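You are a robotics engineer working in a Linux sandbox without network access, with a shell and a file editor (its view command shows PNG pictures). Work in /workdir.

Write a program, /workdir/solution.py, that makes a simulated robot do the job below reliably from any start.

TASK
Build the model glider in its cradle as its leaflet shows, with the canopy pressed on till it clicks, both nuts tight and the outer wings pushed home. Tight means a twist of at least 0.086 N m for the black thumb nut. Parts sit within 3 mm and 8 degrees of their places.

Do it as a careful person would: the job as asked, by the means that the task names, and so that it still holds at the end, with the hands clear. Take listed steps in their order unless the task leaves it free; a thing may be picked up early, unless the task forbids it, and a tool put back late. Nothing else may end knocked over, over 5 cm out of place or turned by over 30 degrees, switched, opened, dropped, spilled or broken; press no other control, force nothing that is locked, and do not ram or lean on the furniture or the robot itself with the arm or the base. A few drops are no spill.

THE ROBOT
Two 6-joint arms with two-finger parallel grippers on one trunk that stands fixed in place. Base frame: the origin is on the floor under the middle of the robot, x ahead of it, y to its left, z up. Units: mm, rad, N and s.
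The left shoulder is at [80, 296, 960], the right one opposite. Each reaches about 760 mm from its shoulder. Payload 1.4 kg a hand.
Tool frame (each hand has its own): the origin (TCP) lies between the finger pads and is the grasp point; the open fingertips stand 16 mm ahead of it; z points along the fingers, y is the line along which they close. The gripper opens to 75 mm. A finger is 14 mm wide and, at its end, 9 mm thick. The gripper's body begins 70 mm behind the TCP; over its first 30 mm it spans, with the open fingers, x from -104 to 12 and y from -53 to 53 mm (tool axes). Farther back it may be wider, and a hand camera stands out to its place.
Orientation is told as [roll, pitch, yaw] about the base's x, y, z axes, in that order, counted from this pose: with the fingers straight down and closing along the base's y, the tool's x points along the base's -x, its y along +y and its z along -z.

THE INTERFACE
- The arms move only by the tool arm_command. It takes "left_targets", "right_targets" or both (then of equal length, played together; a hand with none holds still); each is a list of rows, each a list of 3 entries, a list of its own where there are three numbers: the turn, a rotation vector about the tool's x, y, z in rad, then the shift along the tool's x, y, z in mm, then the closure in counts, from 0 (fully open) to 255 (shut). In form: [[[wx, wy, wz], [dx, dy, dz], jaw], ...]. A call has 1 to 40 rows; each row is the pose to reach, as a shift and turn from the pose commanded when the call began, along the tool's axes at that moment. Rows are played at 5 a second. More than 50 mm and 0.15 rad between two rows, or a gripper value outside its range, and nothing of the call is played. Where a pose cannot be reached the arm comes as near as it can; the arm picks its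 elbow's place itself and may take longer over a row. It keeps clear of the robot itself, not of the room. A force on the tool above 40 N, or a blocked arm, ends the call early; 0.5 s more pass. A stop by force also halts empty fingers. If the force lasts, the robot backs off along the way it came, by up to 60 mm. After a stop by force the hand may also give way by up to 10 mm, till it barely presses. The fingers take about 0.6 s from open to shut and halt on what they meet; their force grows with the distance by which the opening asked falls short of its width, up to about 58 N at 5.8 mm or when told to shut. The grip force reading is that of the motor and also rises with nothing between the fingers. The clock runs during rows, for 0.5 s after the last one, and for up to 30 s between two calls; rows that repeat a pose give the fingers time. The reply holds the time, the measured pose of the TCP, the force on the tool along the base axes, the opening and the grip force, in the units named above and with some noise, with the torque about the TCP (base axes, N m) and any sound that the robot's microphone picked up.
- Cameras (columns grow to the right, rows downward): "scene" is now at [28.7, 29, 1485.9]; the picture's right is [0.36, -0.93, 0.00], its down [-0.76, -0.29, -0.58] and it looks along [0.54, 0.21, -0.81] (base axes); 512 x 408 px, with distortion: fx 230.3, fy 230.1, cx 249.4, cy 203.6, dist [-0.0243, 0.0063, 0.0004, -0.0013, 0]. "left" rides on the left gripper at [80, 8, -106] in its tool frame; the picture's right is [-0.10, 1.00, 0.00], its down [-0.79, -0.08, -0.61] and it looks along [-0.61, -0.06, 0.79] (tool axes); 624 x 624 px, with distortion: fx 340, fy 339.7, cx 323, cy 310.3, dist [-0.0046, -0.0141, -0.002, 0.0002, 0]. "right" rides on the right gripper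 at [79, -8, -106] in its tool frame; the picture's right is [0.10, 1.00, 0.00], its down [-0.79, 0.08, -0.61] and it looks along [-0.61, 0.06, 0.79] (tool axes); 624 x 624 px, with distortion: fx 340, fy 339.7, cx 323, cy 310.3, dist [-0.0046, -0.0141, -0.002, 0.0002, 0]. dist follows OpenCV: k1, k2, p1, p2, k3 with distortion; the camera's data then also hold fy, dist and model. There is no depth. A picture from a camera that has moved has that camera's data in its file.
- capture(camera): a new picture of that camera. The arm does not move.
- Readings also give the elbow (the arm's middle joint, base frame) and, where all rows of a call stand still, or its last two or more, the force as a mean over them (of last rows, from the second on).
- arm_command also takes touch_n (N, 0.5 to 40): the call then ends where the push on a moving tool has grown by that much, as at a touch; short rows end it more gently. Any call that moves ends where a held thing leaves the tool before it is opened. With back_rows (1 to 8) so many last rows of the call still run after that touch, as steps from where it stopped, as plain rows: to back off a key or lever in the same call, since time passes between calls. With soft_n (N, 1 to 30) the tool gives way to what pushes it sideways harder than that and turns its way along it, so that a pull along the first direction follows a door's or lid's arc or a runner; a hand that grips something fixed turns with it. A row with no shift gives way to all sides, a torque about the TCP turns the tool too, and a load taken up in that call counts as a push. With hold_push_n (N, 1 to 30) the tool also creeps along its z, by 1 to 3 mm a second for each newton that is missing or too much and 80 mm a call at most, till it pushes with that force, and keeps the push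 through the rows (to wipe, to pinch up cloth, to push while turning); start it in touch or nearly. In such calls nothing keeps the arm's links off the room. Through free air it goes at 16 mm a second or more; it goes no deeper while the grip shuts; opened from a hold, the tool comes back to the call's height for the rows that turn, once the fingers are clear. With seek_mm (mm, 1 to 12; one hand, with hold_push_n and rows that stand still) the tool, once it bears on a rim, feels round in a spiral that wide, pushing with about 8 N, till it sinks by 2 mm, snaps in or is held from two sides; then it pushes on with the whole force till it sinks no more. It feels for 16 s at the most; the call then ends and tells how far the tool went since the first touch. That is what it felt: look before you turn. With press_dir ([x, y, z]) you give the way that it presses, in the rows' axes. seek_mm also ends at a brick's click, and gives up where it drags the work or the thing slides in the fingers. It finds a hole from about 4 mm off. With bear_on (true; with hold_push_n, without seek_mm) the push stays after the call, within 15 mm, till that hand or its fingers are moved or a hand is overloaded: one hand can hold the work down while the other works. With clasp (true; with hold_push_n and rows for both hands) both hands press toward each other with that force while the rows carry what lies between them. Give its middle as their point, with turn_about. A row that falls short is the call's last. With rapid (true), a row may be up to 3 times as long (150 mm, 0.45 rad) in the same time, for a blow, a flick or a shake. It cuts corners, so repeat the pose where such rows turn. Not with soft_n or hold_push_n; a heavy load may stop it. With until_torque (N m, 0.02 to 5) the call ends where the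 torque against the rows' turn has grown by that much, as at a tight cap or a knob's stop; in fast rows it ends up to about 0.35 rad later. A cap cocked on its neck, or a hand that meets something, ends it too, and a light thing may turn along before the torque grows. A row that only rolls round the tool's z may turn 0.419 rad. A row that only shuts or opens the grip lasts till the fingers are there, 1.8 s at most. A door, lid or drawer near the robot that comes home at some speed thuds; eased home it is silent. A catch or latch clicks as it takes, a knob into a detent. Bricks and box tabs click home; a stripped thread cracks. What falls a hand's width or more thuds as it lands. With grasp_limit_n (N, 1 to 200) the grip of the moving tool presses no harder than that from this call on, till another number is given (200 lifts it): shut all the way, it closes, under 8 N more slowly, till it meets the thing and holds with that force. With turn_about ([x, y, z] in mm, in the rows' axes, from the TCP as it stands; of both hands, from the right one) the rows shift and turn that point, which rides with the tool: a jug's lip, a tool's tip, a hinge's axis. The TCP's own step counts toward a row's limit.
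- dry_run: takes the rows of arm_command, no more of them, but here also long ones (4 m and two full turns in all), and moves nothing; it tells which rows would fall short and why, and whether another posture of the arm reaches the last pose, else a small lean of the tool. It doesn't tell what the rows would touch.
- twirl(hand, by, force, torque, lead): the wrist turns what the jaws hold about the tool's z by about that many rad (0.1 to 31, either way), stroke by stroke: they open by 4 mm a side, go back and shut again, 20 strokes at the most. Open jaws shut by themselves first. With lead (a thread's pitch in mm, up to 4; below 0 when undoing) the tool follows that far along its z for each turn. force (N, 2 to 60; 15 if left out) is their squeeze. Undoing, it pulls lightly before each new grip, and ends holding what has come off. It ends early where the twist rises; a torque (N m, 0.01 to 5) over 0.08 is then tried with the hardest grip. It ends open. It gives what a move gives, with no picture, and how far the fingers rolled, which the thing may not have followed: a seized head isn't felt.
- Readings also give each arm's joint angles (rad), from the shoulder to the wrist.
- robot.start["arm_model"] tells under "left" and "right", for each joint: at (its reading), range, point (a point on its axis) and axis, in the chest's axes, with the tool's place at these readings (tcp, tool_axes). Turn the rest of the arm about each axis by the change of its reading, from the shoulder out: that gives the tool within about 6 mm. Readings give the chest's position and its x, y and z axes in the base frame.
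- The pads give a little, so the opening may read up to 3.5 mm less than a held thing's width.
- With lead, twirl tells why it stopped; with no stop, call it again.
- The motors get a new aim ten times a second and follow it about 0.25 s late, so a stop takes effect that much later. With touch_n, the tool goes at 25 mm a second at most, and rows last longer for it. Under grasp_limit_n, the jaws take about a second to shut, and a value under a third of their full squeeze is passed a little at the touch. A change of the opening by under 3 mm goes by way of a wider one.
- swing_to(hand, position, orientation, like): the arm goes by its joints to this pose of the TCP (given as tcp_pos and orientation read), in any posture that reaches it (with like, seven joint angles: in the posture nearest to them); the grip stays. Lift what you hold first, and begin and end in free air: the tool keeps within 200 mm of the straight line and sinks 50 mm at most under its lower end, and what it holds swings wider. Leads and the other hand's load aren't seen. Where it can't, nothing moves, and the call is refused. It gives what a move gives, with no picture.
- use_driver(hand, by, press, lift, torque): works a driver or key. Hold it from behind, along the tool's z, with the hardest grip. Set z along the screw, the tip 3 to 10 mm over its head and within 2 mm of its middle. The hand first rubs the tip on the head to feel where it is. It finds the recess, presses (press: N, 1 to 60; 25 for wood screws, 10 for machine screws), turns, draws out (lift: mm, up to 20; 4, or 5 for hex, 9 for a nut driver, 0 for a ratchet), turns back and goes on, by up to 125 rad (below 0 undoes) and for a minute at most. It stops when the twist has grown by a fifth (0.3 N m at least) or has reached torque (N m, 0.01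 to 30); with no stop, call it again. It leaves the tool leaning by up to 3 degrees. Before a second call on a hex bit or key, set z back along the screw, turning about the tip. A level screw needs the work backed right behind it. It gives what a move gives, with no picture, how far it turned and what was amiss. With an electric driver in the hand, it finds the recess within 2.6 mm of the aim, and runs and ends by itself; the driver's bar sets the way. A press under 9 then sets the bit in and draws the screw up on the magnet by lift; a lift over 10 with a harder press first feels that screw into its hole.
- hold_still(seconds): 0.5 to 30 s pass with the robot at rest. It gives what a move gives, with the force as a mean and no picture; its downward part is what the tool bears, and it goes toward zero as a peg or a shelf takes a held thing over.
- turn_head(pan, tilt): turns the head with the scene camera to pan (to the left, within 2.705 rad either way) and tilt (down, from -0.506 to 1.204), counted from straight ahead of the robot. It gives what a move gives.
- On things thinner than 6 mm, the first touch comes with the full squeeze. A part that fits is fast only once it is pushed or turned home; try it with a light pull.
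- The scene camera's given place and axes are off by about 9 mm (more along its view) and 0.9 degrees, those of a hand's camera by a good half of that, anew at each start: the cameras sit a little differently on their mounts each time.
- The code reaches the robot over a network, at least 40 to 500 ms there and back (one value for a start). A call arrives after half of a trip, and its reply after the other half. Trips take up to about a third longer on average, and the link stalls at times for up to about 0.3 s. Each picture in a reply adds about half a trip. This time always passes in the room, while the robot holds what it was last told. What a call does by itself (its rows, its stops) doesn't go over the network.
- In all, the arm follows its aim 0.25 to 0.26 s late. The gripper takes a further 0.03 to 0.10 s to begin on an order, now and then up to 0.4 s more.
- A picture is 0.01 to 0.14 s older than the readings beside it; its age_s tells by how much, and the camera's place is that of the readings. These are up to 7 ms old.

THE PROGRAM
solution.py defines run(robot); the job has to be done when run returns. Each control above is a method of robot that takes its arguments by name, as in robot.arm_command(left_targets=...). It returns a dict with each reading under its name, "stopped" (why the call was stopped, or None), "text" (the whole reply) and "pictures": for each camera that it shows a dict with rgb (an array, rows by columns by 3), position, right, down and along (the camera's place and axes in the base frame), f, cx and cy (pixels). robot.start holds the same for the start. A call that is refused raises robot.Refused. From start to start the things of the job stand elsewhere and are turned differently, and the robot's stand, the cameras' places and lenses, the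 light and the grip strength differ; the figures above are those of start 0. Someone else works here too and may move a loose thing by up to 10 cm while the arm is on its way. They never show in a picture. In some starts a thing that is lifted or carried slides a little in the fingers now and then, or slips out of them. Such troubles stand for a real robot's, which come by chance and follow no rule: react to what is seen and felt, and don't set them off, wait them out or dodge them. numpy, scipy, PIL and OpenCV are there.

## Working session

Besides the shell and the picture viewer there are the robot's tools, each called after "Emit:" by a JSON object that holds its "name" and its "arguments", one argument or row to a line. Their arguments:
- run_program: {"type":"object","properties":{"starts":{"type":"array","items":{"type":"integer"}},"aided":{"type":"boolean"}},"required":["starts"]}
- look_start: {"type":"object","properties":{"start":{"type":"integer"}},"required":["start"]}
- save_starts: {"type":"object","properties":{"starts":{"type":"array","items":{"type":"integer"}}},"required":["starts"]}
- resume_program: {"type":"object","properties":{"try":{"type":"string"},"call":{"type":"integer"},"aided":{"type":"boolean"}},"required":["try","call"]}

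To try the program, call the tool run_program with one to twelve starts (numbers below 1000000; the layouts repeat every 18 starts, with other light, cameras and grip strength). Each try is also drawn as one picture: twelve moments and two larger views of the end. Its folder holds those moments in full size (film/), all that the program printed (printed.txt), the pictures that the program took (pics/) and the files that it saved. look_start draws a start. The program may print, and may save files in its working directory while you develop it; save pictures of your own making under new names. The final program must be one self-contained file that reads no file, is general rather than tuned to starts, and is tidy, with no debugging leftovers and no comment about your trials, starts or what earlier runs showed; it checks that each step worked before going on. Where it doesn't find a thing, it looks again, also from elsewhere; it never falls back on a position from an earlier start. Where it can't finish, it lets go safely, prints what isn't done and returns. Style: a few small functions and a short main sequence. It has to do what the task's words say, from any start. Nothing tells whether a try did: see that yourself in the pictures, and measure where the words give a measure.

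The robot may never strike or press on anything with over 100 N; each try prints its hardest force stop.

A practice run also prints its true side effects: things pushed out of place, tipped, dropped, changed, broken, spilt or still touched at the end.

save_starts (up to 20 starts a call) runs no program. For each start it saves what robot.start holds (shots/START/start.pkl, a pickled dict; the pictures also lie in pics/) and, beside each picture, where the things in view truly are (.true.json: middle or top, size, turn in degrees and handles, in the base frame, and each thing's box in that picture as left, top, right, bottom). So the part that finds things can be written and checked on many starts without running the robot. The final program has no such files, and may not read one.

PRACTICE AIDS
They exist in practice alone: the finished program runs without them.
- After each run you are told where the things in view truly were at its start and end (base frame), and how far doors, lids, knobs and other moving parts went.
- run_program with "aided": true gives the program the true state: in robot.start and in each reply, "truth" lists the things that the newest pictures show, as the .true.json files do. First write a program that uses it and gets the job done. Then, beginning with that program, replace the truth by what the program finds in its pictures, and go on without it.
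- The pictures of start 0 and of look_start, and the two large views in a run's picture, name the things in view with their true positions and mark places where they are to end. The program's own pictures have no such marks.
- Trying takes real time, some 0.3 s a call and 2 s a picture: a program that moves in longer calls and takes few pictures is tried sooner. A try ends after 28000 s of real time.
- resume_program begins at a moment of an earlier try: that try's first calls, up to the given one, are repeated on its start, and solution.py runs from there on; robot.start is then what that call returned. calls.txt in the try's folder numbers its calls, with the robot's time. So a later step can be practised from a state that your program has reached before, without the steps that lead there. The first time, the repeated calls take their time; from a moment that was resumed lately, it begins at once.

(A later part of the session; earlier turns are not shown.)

```bash
cd /workdir; wc -l src/*.py
```

```text
   18 src/00_head.py
  151 src/10_geometry.py
  166 src/20_models.py
  225 src/30_vision.py
  222 src/40_arm.py
  128 src/45_parts.py
  192 src/50_bench.py
  150 src/55_plan.py
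  345 src/60_skills.py
  117 src/70_main.py
 1714 total
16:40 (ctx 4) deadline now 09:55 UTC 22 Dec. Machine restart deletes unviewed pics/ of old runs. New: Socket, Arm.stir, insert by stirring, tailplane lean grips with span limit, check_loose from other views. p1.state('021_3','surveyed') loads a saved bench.
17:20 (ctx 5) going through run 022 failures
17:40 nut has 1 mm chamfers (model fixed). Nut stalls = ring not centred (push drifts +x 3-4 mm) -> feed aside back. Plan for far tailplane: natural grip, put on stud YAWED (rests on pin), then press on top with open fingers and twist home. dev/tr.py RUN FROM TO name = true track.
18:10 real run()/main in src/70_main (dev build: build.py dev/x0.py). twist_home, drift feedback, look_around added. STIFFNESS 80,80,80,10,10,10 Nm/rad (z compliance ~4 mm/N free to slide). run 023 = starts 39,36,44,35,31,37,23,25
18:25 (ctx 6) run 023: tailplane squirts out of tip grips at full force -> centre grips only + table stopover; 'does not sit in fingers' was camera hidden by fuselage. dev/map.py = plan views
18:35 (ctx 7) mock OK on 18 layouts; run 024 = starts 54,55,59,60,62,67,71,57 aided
```

```bash
cd /workdir; cat src/40_arm.py src/45_parts.py
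```

```text
# ---------------------------------------------------------------- arms

DOWN = np.diag([-1.0, 1, -1])
LINKS, ELBOW_BEND, WRIST_TO_TCP = np.array([264, np.hypot(245, 60), 74]), np.arctan2(60, 245), np.array([44, 0, 166.35])
LOWEST, HIGHEST = np.array([-2.5, -1.5, 0.4, -1.536, -1.536, -2.059]), np.array([2.5, 2.059, 3.05, 1.536, 1.536, 2.059])
# What the readings miss: the shoulder's shift, the joints' offsets, their flex and play under load, and the tool's seat.
ERROR_SPREAD = np.r_[20, 20, 5, 0.05, 0.012, 0.012, 0.03, 0.03, 0.03, 0.002, 0.002, 0.005, 0.005, [0.002] * 4, spread(0.7, 0.4)]
FRICTION = np.array([3, 8, 6, 6, 4, 3]) / 1000  # by this much each moving joint trails its command
STIFFNESS = np.array([80, 80, 80, 10, 10, 10]) * 1000  # N mm per rad
USUAL_ERRORS = np.r_[np.zeros(9), 0.001, 0.001, 0.005, 0.002, [0.002] * 4, np.zeros(6)]


class Trouble(Exception):
    """A step has not gone as it should."""


def link_ends(joints):
    """Radius and height of the elbow, of the forearm's end and of the wrist, from the shoulder."""
    slopes = np.cumsum(joints[1:4]) - (0, ELBOW_BEND, 0)
    return 20 + np.cumsum(LINKS * np.sin(slopes)), np.cumsum(LINKS * np.cos(slopes))


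def forward(joints):
    radius, height = link_ends(joints)
    turn = rz(joints[0]) @ ry(joints[1:4].sum() - np.pi) @ rx(joints[4]) @ rz(joints[5]) @ DOWN
    return pose(rz(joints[0]) @ (radius[2], 0, height[2]) + turn @ WRIST_TO_TCP, turn)


def inverse(tool):
    """The joints for a pose of the tool, or for an array of poses. Out of reach, the elbow comes out beyond its limit."""
    turn = tool[..., :3, :3] @ DOWN
    x, y, z = np.moveaxis(tool[..., :3, 3] - tool[..., :3, :3] @ WRIST_TO_TCP, -1, 0)
    azimuth = np.arctan2(y, x)
    cos, sin = np.cos(azimuth)[..., None], np.sin(azimuth)[..., None]
    outward, sideways = cos * turn[..., 0, :] + sin * turn[..., 1, :], cos * turn[..., 1, :] - sin * turn[..., 0, :]
    slope = np.pi + np.arctan2(outward[..., 2], turn[..., 2, 2])
    radius, height = np.hypot(x, y) - 20 - LINKS[2] * np.sin(slope), z - LINKS[2] * np.cos(slope)
    stretch = (radius ** 2 + height ** 2 - LINKS[0] ** 2 - LINKS[1] ** 2) / (2 * LINKS[0] * LINKS[1])
    bend = np.arccos(stretch.clip(-1, 1))
    shoulder = np.arctan2(radius, height) - np.arctan2(LINKS[1] * np.sin(bend), LINKS[0] + LINKS[1] * np.cos(bend))
    elbow, lean, roll = bend + ELBOW_BEND, -np.arcsin(sideways[..., 2].clip(-1, 1)), np.arctan2(sideways[..., 0], sideways[..., 1])
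    return np.stack([azimuth, shoulder, elbow, slope - shoulder - elbow, lean, roll], -1)


def leeway(joints):
    return np.minimum(joints - LOWEST, HIGHEST - joints).min(-1)


def deflection(joints, errors):
    """How far the links stand from the joints' readings."""
    (elbow, forearm, wrist), slope = link_ends(joints)[0], joints[1:4].sum()
    hand = wrist + 66 * np.sin(slope) * np.cos(joints[4])
    load = 0.01 * np.array([1.2 * elbow + forearm + 1.2 * hand, forearm + 1.2 * hand - 2.2 * elbow,
                            1.2 * (hand - forearm), 55 * np.sin(joints[4]) * np.cos(slope)])
    return errors[3:9] + np.r_[0, errors[9:13] * load + errors[13:17] * np.tanh(load / 0.05), 0]


def separation(one, other, lever=100):
    """The distance between two poses in mm, a turn counted at the end of a lever."""
    return norm(to_step(inv(one) @ other) * (1, 1, 1, lever, lever, lever))


def steps_between(start, end, stride):
    """Evenly spaced joints from start to end, near enough to each other for rows."""
    steps = (to_step(inv(forward(a)) @ forward(b)) for a, b in pairwise(np.linspace(start, end, 5)))
    sweep = 4 * max(max(norm(step[:3]), 333 * norm(step[3:])) for step in steps)
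    return list(np.linspace(start, end, int(sweep / stride) + 2)[1:])


class Arm(Thing):
    """An arm with its hand and camera. Its pose is that of the fingers, corrected for what the readings miss."""

    def __init__(self, robot, name, side):
        super().__init__(name, hand_shape())
        self.robot, self.side, self.shoulder = robot, side, pose((60, 300 * side, 960))
        self.errors, self.sightings, self.jaw, self.load, self.clicked = USUAL_ERRORS.copy(), [], 0, None, False
        self.fingers = {side: Thing('finger', finger_shape(side), parent=self) for side in (1, -1)}
        self.take(robot.start)
        self.aim, self.picture = self.joints, None
        self.mount = self.rated_mount = inv(self.shoulder @ forward(self.joints)) @ camera_pose(robot.start['pictures'][name])

    def tool(self, joints, errors=None):
        errors = self.errors if errors is None else errors
        return pose(errors[:3]) @ self.shoulder @ forward(joints + deflection(joints, errors)) @ from_step(errors[17:])

    def solve_roughly(self, tools):
        return inverse(inv(pose(self.errors[:3]) @ self.shoulder) @ tools @ from_step(-self.errors[17:])) - self.errors[3:9]

    def solve(self, tool):
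        """The joints' readings at which the fingers truly have this pose."""
        rough = self.solve_roughly(tool)
        return rough + self.errors[3:9] - deflection(rough, self.errors)

    def take(self, reply):
        turn = Rotation.from_euler('xyz', reply[self.name + '_orientation']).as_matrix() @ DOWN
        self.read(pose(reply[self.name + '_tcp_pos'], turn))
        self.width = reply[self.name + '_width']
        for sound in re.findall('snap|click|pop', ' '.join(re.findall('heard:.*', reply['text']))):
            self.clicked = sound != 'pop'
        self.force, self.torque = np.array(reply[self.name + '_wrist_force']), np.array(reply[self.name + '_ft_torque'])  #dev
        for side, finger in self.fingers.items():
            finger.place = pose((0, side * self.width / 2, 0))
        return reply

    def order(self, control, **arguments):
        try:
            return self.take(control(**arguments))
        except self.robot.Refused as refusal:
            raise Trouble(f'the {self.name} arm refused a move: {refusal}') from refusal

    def read(self, reading):
        self.joints = inverse(inv(self.shoulder) @ reading)
        self.place = self.tool(self.joints)

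    def look(self):
        shot = self.robot.capture(camera=self.name)['pictures'][self.name]
        self.read(camera_pose(shot) @ inv(self.rated_mount))
        picture = Picture(shot, self.pose @ self.mount)
        picture.shot, picture.joints = shot, self.joints
        picture.cover([self, *self.fingers.values()])
        self.picture = picture
        return picture

    def find_fingers(self, shots):
        """Finds how the camera sits on the hand, from pictures of the open fingers."""
        pictures = [Picture(shot, self.mount) for shot in shots]
        one = Thing('finger', self.fingers[1].shape, self.fingers[1].place)
        other = Thing('finger', self.fingers[-1].shape, inv(one.place) @ self.fingers[-1].place, one)
        for shift in (5, 1):
            fit(pictures, one, spread(shift, 0.4), [one, other], self.mount)
        self.mount = self.fingers[1].place @ inv(one.pose) @ self.mount

    def calibrate(self, landmark):
        """Finds the errors that best explain where the camera has seen a fixed landmark."""
        def misses(scaled):
            errors = USUAL_ERRORS + scaled * ERROR_SPREAD
            seen = [to_step(inv(landmark) @ self.tool(joints, errors) @ self.mount @ sighting) for joints, sighting in self.sightings]
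            return np.r_[(np.array(seen) / spread(0.5, 0.15)).ravel(), scaled]
        scaled = least_squares(misses, (self.errors - USUAL_ERRORS) / ERROR_SPREAD, max_nfev=8).x
        self.errors = USUAL_ERRORS + scaled * ERROR_SPREAD
        self.place = self.tool(self.joints)

    def play(self, path, stride=40, **options):
        """Commands the joints through the path, and keeps track of where the command ends. False if a twist ended it."""
        if leeway(np.array(path)).min() < min(leeway(self.aim), 0):
            raise Trouble(f'the {self.name} arm cannot reach that far')
        path = [joints for start, end in pairwise([self.aim, *path]) for joints in steps_between(start, end, stride)]
        for first in range(0, len(path), 40):
            part, origin = path[first:first + 40], inv(forward(self.aim))
            rows = [[step[3:].tolist(), step[:3].tolist(), self.jaw] for step in (to_step(origin @ forward(joints)) for joints in part)]
            reply = self.order(self.robot.arm_command, **{self.name + '_targets': rows}, rapid=stride > 45, **options)
            short = 'as far as the arm can' in reply['text']
            self.aim = self.joints if short or reply['stopped'] else part[-1]
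            if short:
                self.renew_aim()
            if 'torque grew' in (reply['stopped'] or ''):
                return False
            if 'left the tool' in (reply['stopped'] or ''):
                self.lose_load()
            if short or reply['stopped']:
                raise Trouble(f'the {self.name} arm was stopped: {reply["stopped"] or "out of reach"}')
        return True

    def lose_load(self):
        if self.load:
            self.load.forget()
        self.load = None

    def follow(self, corners):
        """Moves through these joints' readings, in free air."""
        lag = FRICTION * np.tanh(np.diff([self.joints, *corners], axis=0) / 0.015)
        self.play(np.clip(np.array(corners) + lag, LOWEST + 0.005, HIGHEST - 0.005))
        if abs(self.aim - self.joints).max() > 0.06:
            say('DIVERGED', fmt((self.aim - self.joints) * 1000, 0), loud=True)  #dev
            self.renew_aim()

    def line_to(self, goal, stride=15):
        """Moves the fingers straight to the goal."""
        step, lag = to_step(inv(self.pose) @ goal), self.aim - self.joints
        shares = np.linspace(0, 1, int(separation(self.pose, goal, 330) / stride) + 2)[1:]
        path = np.array([self.solve(self.pose @ from_step(share * step)) for share in shares])
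        kept = np.exp(-abs(path - self.joints) / 0.015)
        self.play(path + kept * lag + (1 - kept) * FRICTION * np.sign(path - self.joints))

    def poise(self, goal, way, within, tries=5):
        """Comes up to the goal along the way. Each move ends a little off by chance, so it is made anew till the readings agree."""
        end = self.solve(goal)
        back = self.solve(pose(-7 * way) @ goal) - end
        aim = end - FRICTION * np.tanh(back / 0.005)
        for _ in range(tries):
            self.play([aim + back, aim + back / 2, aim], 15)
            miss = (self.pose - goal)[:3, 3]
            note('poise', self, goal)  #dev
            if miss @ way < -7:
                raise Trouble(f'something is in the way of the {self.name} hand')
            if norm(np.cross(miss, way)) < within and abs(miss @ way) < 2 * within:
                break
            aim += np.clip(0.7 * (end - self.joints), -0.02, 0.02)

    def glide(self, tools, stride=40, force=(0, 0, 0), **options):
        """Takes the fingers through these poses, bearing with the force on what is there. False if a twist ended it."""
        levers = np.array([(forward(self.joints + 1e-4 * step) - forward(self.joints))[:3, 3] for step in np.eye(6)]) / 1e-4
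        path = [self.solve(tool) + levers @ force / STIFFNESS for tool in tools]
        path = [joints for joints in path[:-1] if leeway(joints) > 0.01] + path[-1:]
        return self.play(path + FRICTION * np.tanh(np.diff([self.joints, *path], axis=0) / 0.001), stride, **options)

    def stir(self, centre, axes, force=(0, 0, 0)):
        """Goes twice round an ellipse with these half-axes, and back to its centre."""
        count = np.arange(1, 22)
        shifts = np.minimum(1, np.minimum(count, 21 - count) / 3)[:, None] * np.c_[np.cos(0.6 * count), np.sin(0.6 * count)] @ axes
        self.glide([pose(shift) @ centre for shift in shifts], force=force)

    def open_to(self, width):
        self.jaw = int(np.clip(round(255 * (1 - width / 75)), 0, 255))
        self.play([self.aim])

    def renew_aim(self):
        """Sets the command outright, which rows only ever change by steps."""
        self.aim = self.joints + np.clip(self.aim - self.joints, -0.015, 0.015)
        tool = self.shoulder @ forward(self.aim)
        turn = Rotation.from_matrix(tool[:3, :3] @ DOWN).as_euler('xyz')
        self.order(self.robot.swing_to, hand=self.name, position=tool[:3, 3].tolist(), orientation=turn.tolist())
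# ---------------------------------------------------------------- the parts, how to hold them and where they go

Grip = namedtuple('Grip', 'tool width cost')
ACROSS, ALONG, AROUND = np.radians([0, 180]), np.radians([90, 270]), np.radians(np.arange(0, 360, 15))
LIFT = np.outer((0, 15, 50), UP)
DIHEDRAL, THREAD, PIN, TAIL_HOLE = 0.12, 5.5, 6.3, pose((-7.2, 0, 0))


def fingertips_at(x, y, floor, yaw, tilt):
    """The tool's pose with the pads about x and y and the fingertips down to the floor. The tilt is about the line of closing."""
    height = floor + 5 * np.cos(tilt) + 6 * abs(np.sin(tilt))
    return pose((x, y, height), rz(yaw) @ ry(-tilt) @ DOWN) @ pose((0, 0, -11))


def grips(shape, spots, yaws):
    """Ways to hold a shape, at spots of (x, y, floor, cost)."""
    found, surface = [], np.vstack([shape.points, shape.skin])
    for (*spot, cost), yaw, tilt in product(spots, yaws, np.radians(range(-45, 66, 5))):
        tool = fingertips_at(*spot, yaw, tilt)
        side, across, depth = apply(inv(tool), surface).T
        between = (side < 6) & (side > 0.87 * depth - 20.5) & (abs(depth) < 16)
        held, on_pads = across[between], across[between & (side > -6)]
        if np.ptp(held) < np.ptp(on_pads) + 4:
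            found.append(Grip(tool @ pose((0, (held.min() + held.max()) / 2, 0)), np.ptp(held), cost + tilt ** 2))
    return found


def swivel(angle):
    """A turn of the tailplane about the hole for its stud."""
    return TAIL_HOLE @ pose(turn=rz(angle)) @ inv(TAIL_HOLE)


class Socket(namedtuple('Socket', 'body seat depth way push')):
    """Where a part goes: its pose on the body, how deep it goes in along which of its own axes, and how far the hand pushes on."""

    @property
    def pose(self):
        return self.body.pose @ self.seat

    @property
    def inward(self):
        return self.pose[:3, :3] @ self.way

    def tool(self, arm, before, aside=0):
        """The tool's pose that holds the load so far before the seat. At the end of the arm's reach the load leans a little."""
        place = self.pose[:3, 3] - before * self.inward + aside
        tools = np.array([pose(place, ry(-lean) @ self.pose[:3, :3]) for lean in np.radians(range(8))]) @ inv(arm.load.place)
        return tools[np.minimum(leeway(arm.solve_roughly(pose((4, 0, 0)) @ tools)), 0.04).argmax()]


class Part(Thing):
    """A part of the glider. Its seat is its place on the body that takes it; it goes in by its depth, along its way.
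    It goes in just as well with any of its turns about the vertical, and at a pinch askew, to be twisted home later.
    It rests on its holder, if it has one, at that height."""

    def __init__(self, name, shape, body, seat, depth, spots, yaws=ACROSS,
                 turns=(0,), askew=(), holder=None, height=0, way=(0, 0, -1), push=6, dullness=1, roll=2, hole=None):
        super().__init__(name, shape)
        self.grips = grips(shape, spots, yaws)
        self.turns = np.array([pose(turn=rz(turn)) for turn in turns])
        self.seatings = np.array([*self.turns, *(raised(swivel(angle), PIN) for angle in askew)])
        self.body, self.seat, self.depth, self.way, self.hole = body, seat, depth, np.array(way, float), hole
        self.holder, self.upright = holder and Thing(name + "'s holder", holder), pose((0, 0, TABLE + height))
        self.rest, self.origin, self.push, self.dullness, self.roll = self.upright, None, push, dullness, roll

    @property
    def lying(self):
        """Its pose, with the height and slant that its way of resting gives it."""
        shift = self.pose @ inv(self.rest)
        level = pose(turn=rz(heading(shift))) @ self.rest
        return pose((self.middle - apply(level, self.shape.middle)) * (1, 1, 0)) @ level

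    @property
    def on_holder(self):
        return self.holder is not None and self.rest is self.upright

    def forget(self):
        self.parent = self.place = None

    @property
    def goal(self):
        return (self.body.goal if self.body.parent is None and isinstance(self.body, Part) else self.body.pose) @ self.seat

    @property
    def entry(self):
        """Shifts from the goal that the hand passes through."""
        mouth = self.goal[:3, :3] @ self.way * -(self.depth + 12)
        return [*LIFT[:2], mouth, mouth + (0, 0, 25)]


def glider_parts(cradle):
    """The parts in the order of the leaflet."""
    def by_chord(rear, spans, shallow):
        spots = [(rear, y, floor, abs(y) / 40 + cost) for y, (floor, cost) in product(spans, ((-3, 0), (0.9, shallow)))]
        return dict(spots=spots, yaws=ALONG, height=18, push=4.5)

    def nut(name, x, z):
        return Part(name, nut_shape(), fuselage, pose((x, 0, z + THREAD)), 3.5, [(0, 0, 2.5, 0)], AROUND, turns=AROUND, push=3.5, hole=pose())

    def wing(colour, side):
        rails = [box(-30, 30, side * y0, side * y1, -18, top) for y0, y1, top in ((13, 133, -12), (19, 27, 0), (119, 127, 0))]
        spots = [(28, side * y, floor, cost) for y, floor, cost in ((10, -3, 0), (38, -3, 0.5), (60, -3, 1), (38, 0.5, 1.5))]
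        return Part(colour + ' wing', wing_shape(colour, side), centre, pose((0, side * 45.6, -0.3), rx(side * DIHEDRAL)), 25, spots, ALONG,
                    holder=Shape([('', rail) for rail in rails]), height=18, way=(0, -side, 0), push=9)

    fuselage = Part('fuselage', fuselage_shape(), cradle, pose((4.6, 0, 29.8)), 9.5, [(20, 0, 13, 0), (-5, 0, 13, 0.5), (-25, 0, 13, 1)],
                    holder=trestle_shape(), height=16)
    centre = Part('wing centre', centre_shape(), fuselage, pose((29.5, 0, 45.7)), 17.5,
                  holder=rack_shape(-41, 130, 50, 30), **by_chord(28, (20, -20, 40, -40), 2))
    parts = [fuselage,
             Part('battery', battery_shape(), fuselage, pose((-34.65, 0, 15.7)), 14, [(0, 0, 16.5, 0)], turns=ACROSS),
             Part('weight', weight_shape(), fuselage, pose((-68.6, 0, 16.2)), 13.5, [(0, 0, 16.5, 0)], AROUND, turns=AROUND),
             Part('canopy', canopy_shape(), fuselage, pose((-50, 0, 29.8)), 11, [(8, 0, 2.5, 0)], push=10),
             Part('tailplane', tailplane_shape(), fuselage, pose((182.25, 0, 31.5)), 13.5, holder=rack_shape(-128, 43, 50, 30),
                  hole=TAIL_HOLE, askew=np.outer((0.35, 0.6, 0.85, 1.1), (1, -1)).flat, **by_chord(21, (0, 7, -7), 0.6)),
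             centre, nut('wing nut', 19.3, 55.7), nut('tail nut', 175.05, 37.3),
             Part('fin', fin_shape(), fuselage, pose((216.9, 0, 31.5)), 11, [(8, 0, 22, 0), (13, 0, 35, 0.2), (3, 0, 22, 0.5), (7, 0, 35, 0.6), (11, 0, 42, 0.9)], holder=stand_shape(), height=20),
             Part('pod', pod_shape(), fuselage, pose((74.1, 0, 33.7)), 12, [(-1, 0, 42, 0)], dullness=1.25, roll=7),
             wing('green', 1), wing('red', -1)]
    return {part.name: part for part in parts}


def fixtures(cradle):
    """What the hands keep clear of besides the parts: the leaflet, the other kits on the table, and the robot's trunk."""
    blocks = {'leaflet': apply(pose((227, 0, 0), ry(0.64)), box(0, 60, -135, 255, 0, 340)), 'building board': box(-125, 90, 415, 800, 0, 20),
              'other kits': box(-130, 300, 465, 800, 0, 55)}
    found = [Thing(name, Shape([('white', block)]), cradle.pose) for name, block in blocks.items()]
    return [*found, Thing('trunk', Shape([('black', box(-200, 115, -380, 380, 600, 1060))]), pose())]
```

```bash
cd /workdir; cat src/50_bench.py src/55_plan.py
```

```text
# ---------------------------------------------------------------- the bench: what is where, and ways between

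SURE, LIKELY = 0.95, 0.72  # what a find must be worth to end a search, and to count at all
SIGHT = np.array([-0.22, 0, 0.975])


def gaps(bodies, obstacles, most):
    """How near shapes at poses come to the table and to each obstacle."""
    found = np.full(1 + len(obstacles), float(most))
    for shape, where in bodies:
        found[0] = min(found[0], apply(where, shape.corners)[:, 2].min() - TABLE)
        for k, thing in enumerate(obstacles, 1):
            between = inv(thing.pose) @ where
            if thing.shape.gap(apply(between, shape.middle)[None], shape.radius + most) < shape.radius + most:
                found[k] = min(found[k], thing.shape.gap(apply(between, shape.probes), most), shape.gap(apply(inv(between), thing.shape.probes), most))
    return found


def hand_at(arm, tool, width):
    return [(arm.shape, tool)] + [(finger.shape, tool @ pose((0, side * width / 2, 0))) for side, finger in arm.fingers.items()]


def is_hidden(point, camera, obstacles):
    return any(thing.shape.hides(apply(inv(thing.pose), [point]), apply(inv(thing.pose), camera[:3, 3]), 2)[0] for thing in obstacles)


class Bench:
    """The robot's arms and all that is known to be on the table."""

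    def __init__(self, robot):
        self.robot = robot
        self.arms = [Arm(robot, 'left', 1), Arm(robot, 'right', -1)]
        self.cradle = Thing('cradle', cradle_shape())
        self.parts, self.fixtures, self.stand_place = glider_parts(self.cradle), [], None

    @property
    def things(self):
        holders = [part.holder for part in self.parts.values() if part.holder]
        return [thing for thing in (self.cradle, *self.parts.values(), *holders) if thing.place is not None]

    def obstacles(self, *ignored):
        return [thing for thing in self.things if not any(thing.rides_on(other) for other in ignored)] + self.fixtures

    def clearance(self, arm, joints):
        tool = arm.tool(joints)
        load = [(arm.load.shape, tool @ arm.load.place)] if arm.load else []
        return gaps(hand_at(arm, tool, arm.width) + load, self.obstacles(arm), 25).min()

    def travel(self, arm, end):
        """Takes the arm to these joints by the lowest clear way, with the other arm out of it."""
        for other in self.arms:
            if other is not arm and abs(other.joints - self.parking(other)).max() > 0.1 and not other.load:
                self.travel_alone(other, self.parking(other))
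        self.travel_alone(arm, end)

    def travel_alone(self, arm, end):
        if leeway(end) < 0:
            raise Trouble(f'the {arm.name} arm cannot reach that far')
        wanted, ways = min(self.clearance(arm, arm.joints), self.clearance(arm, end)) - 2, []
        for lift in [*np.outer((0, 0.08, 0.16, 0.28, 0.45), (0, 1, 0, 0, 0, 0)), *np.outer((0.15, 0.3, 0.5), (0, 1, -0.9, 0, 0, 0))]:
            corners = [arm.joints - lift, end - lift, end] if lift.any() else [end]
            path = [joints for start, stop in pairwise([arm.joints, *corners]) for joints in steps_between(start, stop, 25)]
            ways.append((min(self.clearance(arm, joints) for joints in path), corners))
            if ways[-1][0] >= wanted:
                break
        clear, corners = max(ways, key=lambda way: way[0])
        if clear < min(wanted, 4):
            raise Trouble(f'no clear way for the {arm.name} arm')
        arm.follow(corners)

    @staticmethod
    def parking(arm):
        return np.array([arm.side * 0.9, 0.0, 1.6, 1.3, 0, 0])

    def views(self, arm, point, distance):
        """Joints at which the camera has the point in the open part of its picture, the plainest views first."""
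        azimuth, found = np.arctan2(*(point - arm.shoulder[:3, 3])[1::-1]), []
        for turn, lean, tilt in product(np.radians([0, 40, -40, 80, -80]), np.radians([0, 20, -20, 40, -40]), np.radians(np.arange(-15, 61, 15))):
            tool = pose(point, rz(azimuth + turn) @ rx(lean) @ ry(-tilt) @ DOWN) @ pose(-arm.mount[:3, 3] - distance * SIGHT)
            joints = arm.solve(tool)
            if leeway(joints) > 0.15 and tool[2, 3] > TABLE + 130 and self.clearance(arm, joints) >= 25:
                found.append((tilt ** 2 + lean ** 2 + 0.2 * turn ** 2, joints))
        return [joints for _, joints in sorted(found, key=lambda view: view[0])]

    def look_around(self, arm, point, blockers, count):
        """Takes a picture from where the arm is, and then, one by one, so many from other places. Yields whether the arm has moved."""
        arm.look()
        yield False
        views = [view for view in self.views(arm, point, 250) if not is_hidden(point, arm.tool(view) @ arm.mount, blockers)]
        for view in views[::max(1, min(4, len(views) // count))][:count]:
            self.travel(arm, view)
            arm.look()
            yield True

    def search(self, picture, thing, rest, sigma, rider=None):
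        """Looks for the thing, with what may come with it, all over a picture. Returns what the best find is worth, and its pose."""
        def find(guess):
            trial = Thing(thing.name, thing.shape, guess)
            riders = [Thing('rider', *rider, trial)] if rider else []
            for scale in (1, 0.5):
                support = fit([picture], trial, sigma * scale, [trial, *riders, *others], pose(trial.middle, rz(heading(guess @ inv(rest)))))
            shown = picture.shows(apply(trial.pose, thing.shape.skin), others).mean()
            apart = all(other.shape.gap(apply(inv(other.pose), trial.middle[None]), 3) > 2 for other in others + self.fixtures if 'holder' not in other.name)
            return apart * (support + colour_scores(picture, thing.shape, trial.pose[None])[0] / 2) * min(1, 0.35 + shown) * (shown > 0.45), trial.pose

        others = [other for other in self.things if not other.rides_on(thing) and other is not getattr(thing, 'holder', None)]
        worth, where = max([(0, None), *map(find, guesses(picture, thing.shape, rest, others))], key=lambda found: found[0])
        if worth < 0.6:
            return worth, where
        middle = pose(apply(where, thing.shape.middle))
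        return max((worth, where), find(middle @ pose(turn=rz(np.pi)) @ inv(middle) @ where), key=lambda found: found[0])

    def find_cradle(self):
        shot = self.robot.start['pictures']['scene']
        for pan in (0, 0.4, -0.4, None):
            worth, where = self.search(Picture(shot, camera_pose(shot)), self.cradle, pose((0, 0, TABLE)), spread((6, 6, 1), (0.5, 0.5, 3)))
            if worth > 0.9:
                self.cradle.place = self.cradle.anchor = pose((*where[:2, 3], TABLE), rz(heading(where)))
                self.fixtures = fixtures(self.cradle)
                return
            if pan is None:
                raise Trouble('the cradle was not found')
            for arm in self.arms:
                self.travel_alone(arm, self.parking(arm))
            self.robot.turn_head(pan=pan, tilt=1.0)
            shot = self.robot.capture(camera='scene')['pictures']['scene']

    def sight_cradle(self, picture, unsure):
        """Where a picture shows the cradle, and how sure that is."""
        home, finds = self.cradle.anchor, [(0, None)]
        for guess in [home, *(guesses(picture, self.cradle.shape, pose((0, 0, TABLE)), [], 3) if unsure > 0.2 else [])]:
            trial = Thing('cradle', self.cradle.shape, guess)
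            for sigma in (spread(3 + 9 * unsure, 0.5 + 2 * unsure), spread(2 + 4 * unsure, 0.7 + unsure), spread(2, 0.7)):
                support = fit([picture], trial, sigma, [trial])
            if separation(trial.pose, home, 250) < 25 + 70 * unsure:
                finds.append((support, trial.pose))
        return max(finds, key=lambda find: find[0])

    def calibrate(self, arm):
        """Looks at the cradle from very different postures, to learn how far the arm's readings are off."""
        shots = [self.robot.start['pictures'][arm.name]]
        arm.find_fingers(shots)
        views = self.views(arm, apply(self.cradle.pose, (60, 0, 10)), 310)
        visited = [views[0]]
        while len(arm.sightings) < 6:
            if len(visited) > 14:
                raise Trouble(f'the {arm.name} camera does not make out the cradle')
            self.travel(arm, visited[-1])
            picture = arm.look()
            shots.append(picture.shot)
            support, where = self.sight_cradle(picture, 0.5 ** len(arm.sightings))
            if support: show(self, Thing('cradle', self.cradle.shape, where), [picture], self.cradle.anchor, support)  #dev
            if support > 0.62:
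                arm.sightings.append((picture.joints, inv(picture.camera) @ where))
                arm.calibrate(self.cradle.anchor)
            visited.append(max(views, key=lambda view: min(norm((view - old) * (1, 1, 1, 1, 1.5, 0.6)) for old in visited)))
        arm.find_fingers(shots)
        arm.calibrate(self.cradle.anchor)

    def spot(self, picture, part, least):
        """Looks for a loose part all over a picture, and notes where it is, if the find is worth more than the least. Returns that worth, or else 0."""
        finds = []
        for in_holder in [pose(), pose(-np.array(SPARE_SLOT))] if part.name == 'fin' else [pose()]:
            rider = part.holder and (part.holder.shape, in_holder)
            finds.append((*self.search(picture, part, part.upright, spread((4, 4, 1), (0.3, 0.3, 5)), rider), in_holder))
        worth, where, in_holder = max(finds, key=lambda find: find[0])
        if worth > 0.6: show(self, Thing(part.name, part.shape, where), [picture], where, worth)  #dev
        worth = worth and worth * part.dullness * np.interp(norm(where[:3, 3] - picture.eye), (400, 550), (1, 0.7))
        if worth <= least:
            return 0
        part.rest, part.place = part.upright, where
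        if part.holder and (part.origin is None or part.name == 'fin'):
            part.holder.place = where @ in_holder
        return worth

    def survey(self, parts):
        """Looks over the table, from one place after another, until the parts are found for sure or all has been seen twice."""
        best = dict.fromkeys(parts, LIKELY)
        for part in parts:
            part.forget()
        spots = [(80, -170), (80, 140), (60, 330), (60, -300), (190, 280), (0, 0), (190, -200), (-50, 230), (-50, -180)]
        for choice, point in product((0, 4), apply(self.cradle.pose, [(x, y, 0) for x, y in spots])):
            arm, wanted = self.arms[int(point[1] < 0)], [part for part in parts if best[part] < SURE]
            if any(best[part] < 0.85 or norm(part.middle - point) < 180 for part in wanted):
                for view in self.views(arm, point, 330)[choice:choice + 1]:
                    self.travel(arm, view)
                    picture = arm.look()
                    for part in wanted:
                        best[part] = self.spot(picture, part, best[part]) or best[part]
        say('SURVEY', ' '.join('%s %.2f' % (part.name[:6], best[part]) for part in parts if best[part] < 1.1), loud=True)  #dev
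        if any(part.place is None for part in parts):
            raise Trouble(' and '.join(f'the {part.name}' for part in parts if part.place is None) + ' could not be found')
# ---------------------------------------------------------------- choosing arm and grip

Plan = namedtuple('Plan', 'cost arm grip goal')
ROOM = 8  # by this much the jaws stand wider than what they are to take
AWKWARD = 5.6  # a plan that costs more is worth a detour


def strain(arm, tools, way):
    """For poses of the tool, a cost for how near the joints come to their limits."""
    least = np.min([leeway(arm.solve_roughly(pose(shift) @ tools)) for shift in way], axis=0)
    return np.where(least > 0.04, 0.1 / np.maximum(least, 0.04), np.inf)


def crowding(arm, tool, width, way, obstacles, weights=1):
    """A cost for how near the hand comes to the table and the obstacles on its way."""
    nearest = 10
    for shift in way:
        nearest = np.minimum(nearest, gaps(hand_at(arm, pose(shift) @ tool, width + ROOM), obstacles, 10))
        if nearest.min() < 0.8:
            return np.inf
    return (weights * (10 - nearest) ** 2).sum() / 100


def hindrance(arm, part, grip, where, way, obstacles):
    """The crowding of the hand that has the part there. What the part does not rest on is known less well, and counts for more."""
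    near = [thing for thing in obstacles if thing.shape.gap(apply(inv(thing.pose), (where @ grip.tool)[None, :3, 3]), 220) < 220]
    weights = np.array([1, 1, *(1 if way is not LIFT or (part.holder and 'holder' in thing.name) else 4 for thing in near)])
    return crowding(arm, where @ grip.tool, grip.width, way, [Thing(part.name, part.shape, where), *near], weights)


def best_plan(arms, part, start, ends, entry, obstacles):
    """The best arm and grip with which the part can be taken at the start and brought to one of the ends, or None."""
    def room(arm, grip, where, way):
        key = tuple((where @ grip.tool).round(1).flat)
        if key not in known:
            known[key] = hindrance(arm, part, grip, where, way, obstacles)
        return known[key]

    tools = np.array([grip.tool for grip in part.grips])
    costs = np.array([strain(arm, start @ tools, LIFT) + strain(arm, ends[:, None] @ tools, entry) for arm in arms])
    costs += np.add.outer([(end[2, 3] > ends[0, 2, 3] + 3) * (1.5 + abs(heading(end))) for end in ends], [grip.cost for grip in part.grips])
    known, best = {}, Plan(np.inf, None, None, None)
    for a, e, g in zip(*np.unravel_index(np.argsort(costs, axis=None), costs.shape)):
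        arm, grip, cost = arms[a], part.grips[g], costs[a, e, g]
        if cost >= best.cost or (best.arm and len(known) > 100):
            break
        cost += room(arm, grip, start, LIFT)
        cost += cost < best.cost and is_hidden(apply(start, part.shape.middle), raised(start @ grip.tool @ arm.mount, 30), obstacles)
        if cost < best.cost and cost + room(arm, grip, ends[e], entry) < best.cost:
            best = Plan(cost + room(arm, grip, ends[e], entry), arm, grip, ends[e])
    return best if best.arm else None


def when_due(bench, part):
    """The obstacles as they will stand when it is the part's turn."""
    parts, fin = list(bench.parts.values()), bench.parts['fin']
    earlier = [other for other in parts[:parts.index(part)] if other.parent is None]
    spare = [Thing('fin', fin.shape, fin.holder.pose @ pose(SPARE_SLOT))] if parts.index(part) < parts.index(fin) else []
    return bench.obstacles(part, *earlier) + spare + [Thing(other.name, other.shape, other.goal) for other in earlier]


def free_spots(bench, part):
    """A few roomy spots on the table."""
    others, spots, chosen = bench.obstacles(part) + when_due(bench, part), [], []
    for x, y in product(range(-60, 141, 20), range(-260, 381, 20)):
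        spot = apply(bench.cradle.pose, (x, y, 0))
        room = min(other.shape.distance(apply(inv(other.pose), [spot + (0, 0, 10)]))[0] for other in others)
        if abs(y) > 100 and room > part.shape.radius + 12:
            spots.append((abs(spot[0] - 400) + abs(spot[1] - 200) / 2 - 3 * min(room, 80), spot))
    for _, spot in sorted(spots, key=lambda item: item[0]):
        if len(chosen) < 3 and all(norm(spot - other) > 70 for other in chosen):
            chosen.append(spot)
    return chosen


def stopovers(bench, part):
    """Poses to which the part can be moved, to be taken anew."""
    if part.name == 'fin':
        nudged = [pose((x, y, 0)) @ bench.stand_place for x, y in ((0, 22), (-24, 24), (-34, 0), (0, 35), (24, 24), (0, -22))]
        return [part.holder.pose @ pose(SPARE_SLOT)] + [
            where for where in nudged if gaps([(part.holder.shape, where)], bench.obstacles(part, part.holder), 5)[1:].min() > 2]
    if part.name == 'tailplane' and part.on_holder:
        shifts = product(np.radians((-22, 22, -35, 35, -46, 46, -55, 55)), ((0, 0, 0), (-10, 0, 0), (10, 0, 0)))
        others = bench.obstacles(part, part.holder, bench.parts['wing centre'].holder)
        places = [part.holder.pose @ pose(turn=rz(yaw)) @ pose(shift) for yaw, shift in shifts]
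        return [where for where in places if gaps([(part.shape, where)], others, 5)[1:].min() > 4]
    spots = [] if part.name == 'fuselage' else free_spots(bench, part)
    return [pose(spot, rz(yaw)) @ pose(part.shape.middle * (-1, -1, 0)) for spot, yaw in product(spots, np.radians([0, 45, -45, 90, -90]))]


def plan_stopover(bench, part):
    """If the part cannot go to its seat well from where it is: a plan that takes it to a better place."""
    later, dragged = when_due(bench, part), part.name == 'tailplane' and part.on_holder
    overhung = not part.holder and gaps([(part.shape, raised(part.lying, height)) for height in (25, 50)], later, 5)[1:].min() < 5
    direct = not overhung and best_plan(bench.arms, part, part.lying, part.goal @ part.seatings, part.entry, later)
    if direct and direct.cost < (2.2 if part.name == 'fin' else AWKWARD if part.on_holder else 4.5):
        return None
    best, least = None, direct.cost - 0.5 if direct else np.inf
    for tried, stopover in enumerate(stopovers(bench, part)):
        first = Plan(0, None, None, stopover) if dragged else best_plan(bench.arms, part, part.lying, stopover @ part.turns, LIFT, bench.obstacles(part))
        second = first and first.cost < least and best_plan(bench.arms, part, stopover, part.goal @ part.seatings, part.entry, later)
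        if second and max(first.cost, second.cost) < least:
            best, least = first, max(first.cost, second.cost)
        if least < (4.8 if dragged else 2.7 + 0.2 * tried):
            break
    return best


def plan_wrench(bench, plate, goal):
    """A plan to straddle the tailplane slantwise with the open fingers, and so to turn it on its rails as far toward the goal as may be."""
    straddled, turn = copy(plate), heading(inv(plate.pose) @ goal)
    straddled.grips = [Grip(fingertips_at(0, 0, 1.5, yaw + np.sign(turn) * skew, tilt), 75 - ROOM, tilt ** 2 - skew)
                       for yaw, skew, tilt in product(ALONG, np.radians(range(10, 45, 5)), np.radians(range(0, 61, 10)))]
    straddled.grips = [grip for grip in straddled.grips if gaps(hand_at(bench.arms[0], plate.pose @ grip.tool, 75), [plate], 4)[1] > 3.5]
    for share in (1, 0.6, 0.3):
        end = plate.pose @ from_step(share * to_step(inv(plate.pose) @ goal))
        plan = best_plan(bench.arms, straddled, plate.lying, end[None] @ pose(turn=rz(0.3 * np.sign(turn))), LIFT, bench.obstacles(plate))
        if plan:
            return plan._replace(goal=end)
    raise Trouble(f'neither arm can turn the {plate.name}')


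def plan_twist(bench, plate):
    """A plan to press on the tailplane with a fingertip on either side of its stud, and to twist it as far home as may be."""
    pressed, askew = copy(plate), heading(plate.place)
    pressed.grips = [Grip(TAIL_HOLE @ fingertips_at(0, 0, 7.5, yaw, tilt), 30 - ROOM, (tilt - 0.3) ** 2 + 3 * yaw ** 2)
                     for yaw, tilt in product(np.radians(range(-40, 41, 10)), np.radians(range(10, 61, 5)))]
    for end in (-0.15 * np.sign(askew), 0.3 * askew, 0.65 * askew):
        plan = best_plan(bench.arms, pressed, plate.goal @ swivel(askew), (plate.goal @ swivel(end))[None], LIFT, bench.obstacles(plate))
        if plan and (plan.cost < 4 or end * askew > 0.5 * askew ** 2):
            return plan._replace(goal=end)
    raise Trouble(f'neither arm can twist the {plate.name}')


def plan_strokes(bench, nut):
    """The arm, and poses of the tool in the seated nut's frame, for the longest clockwise stroke that is within reach and clear."""
    obstacles, runs = bench.obstacles(nut), []
    turns = np.array([pose(turn=rz(angle)) for angle in np.arange(2.6, -2.6, -0.1)])
    for arm, grip in product(bench.arms, nut.grips):
        if abs(heading(grip.tool[:3, :3] @ DOWN)) < 0.01 and grip.tool[2, 0] < 0.01:
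            tools = raised(nut.goal, -THREAD) @ turns @ grip.tool
            costs = np.where(arm.solve_roughly(tools)[:, 2] > 0.72, strain(arm, tools, LIFT[:2]), np.inf)
            costs = [cost + crowding(arm, tool, grip.width, LIFT[:1], obstacles) if cost < 2 else np.inf for tool, cost in zip(tools, costs)]
            for first, count in product(range(len(turns)), range(6, 25)):
                if first + count <= len(turns):
                    runs.append((grip.cost + max(costs[first:first + count]) + 60 / count, arm, turns[first:first + count] @ grip.tool))
    cost, arm, stroke = min(runs, key=lambda run: run[0])
    if cost == np.inf:
        raise Trouble(f'the {nut.name} cannot be turned')
    return arm, stroke
```

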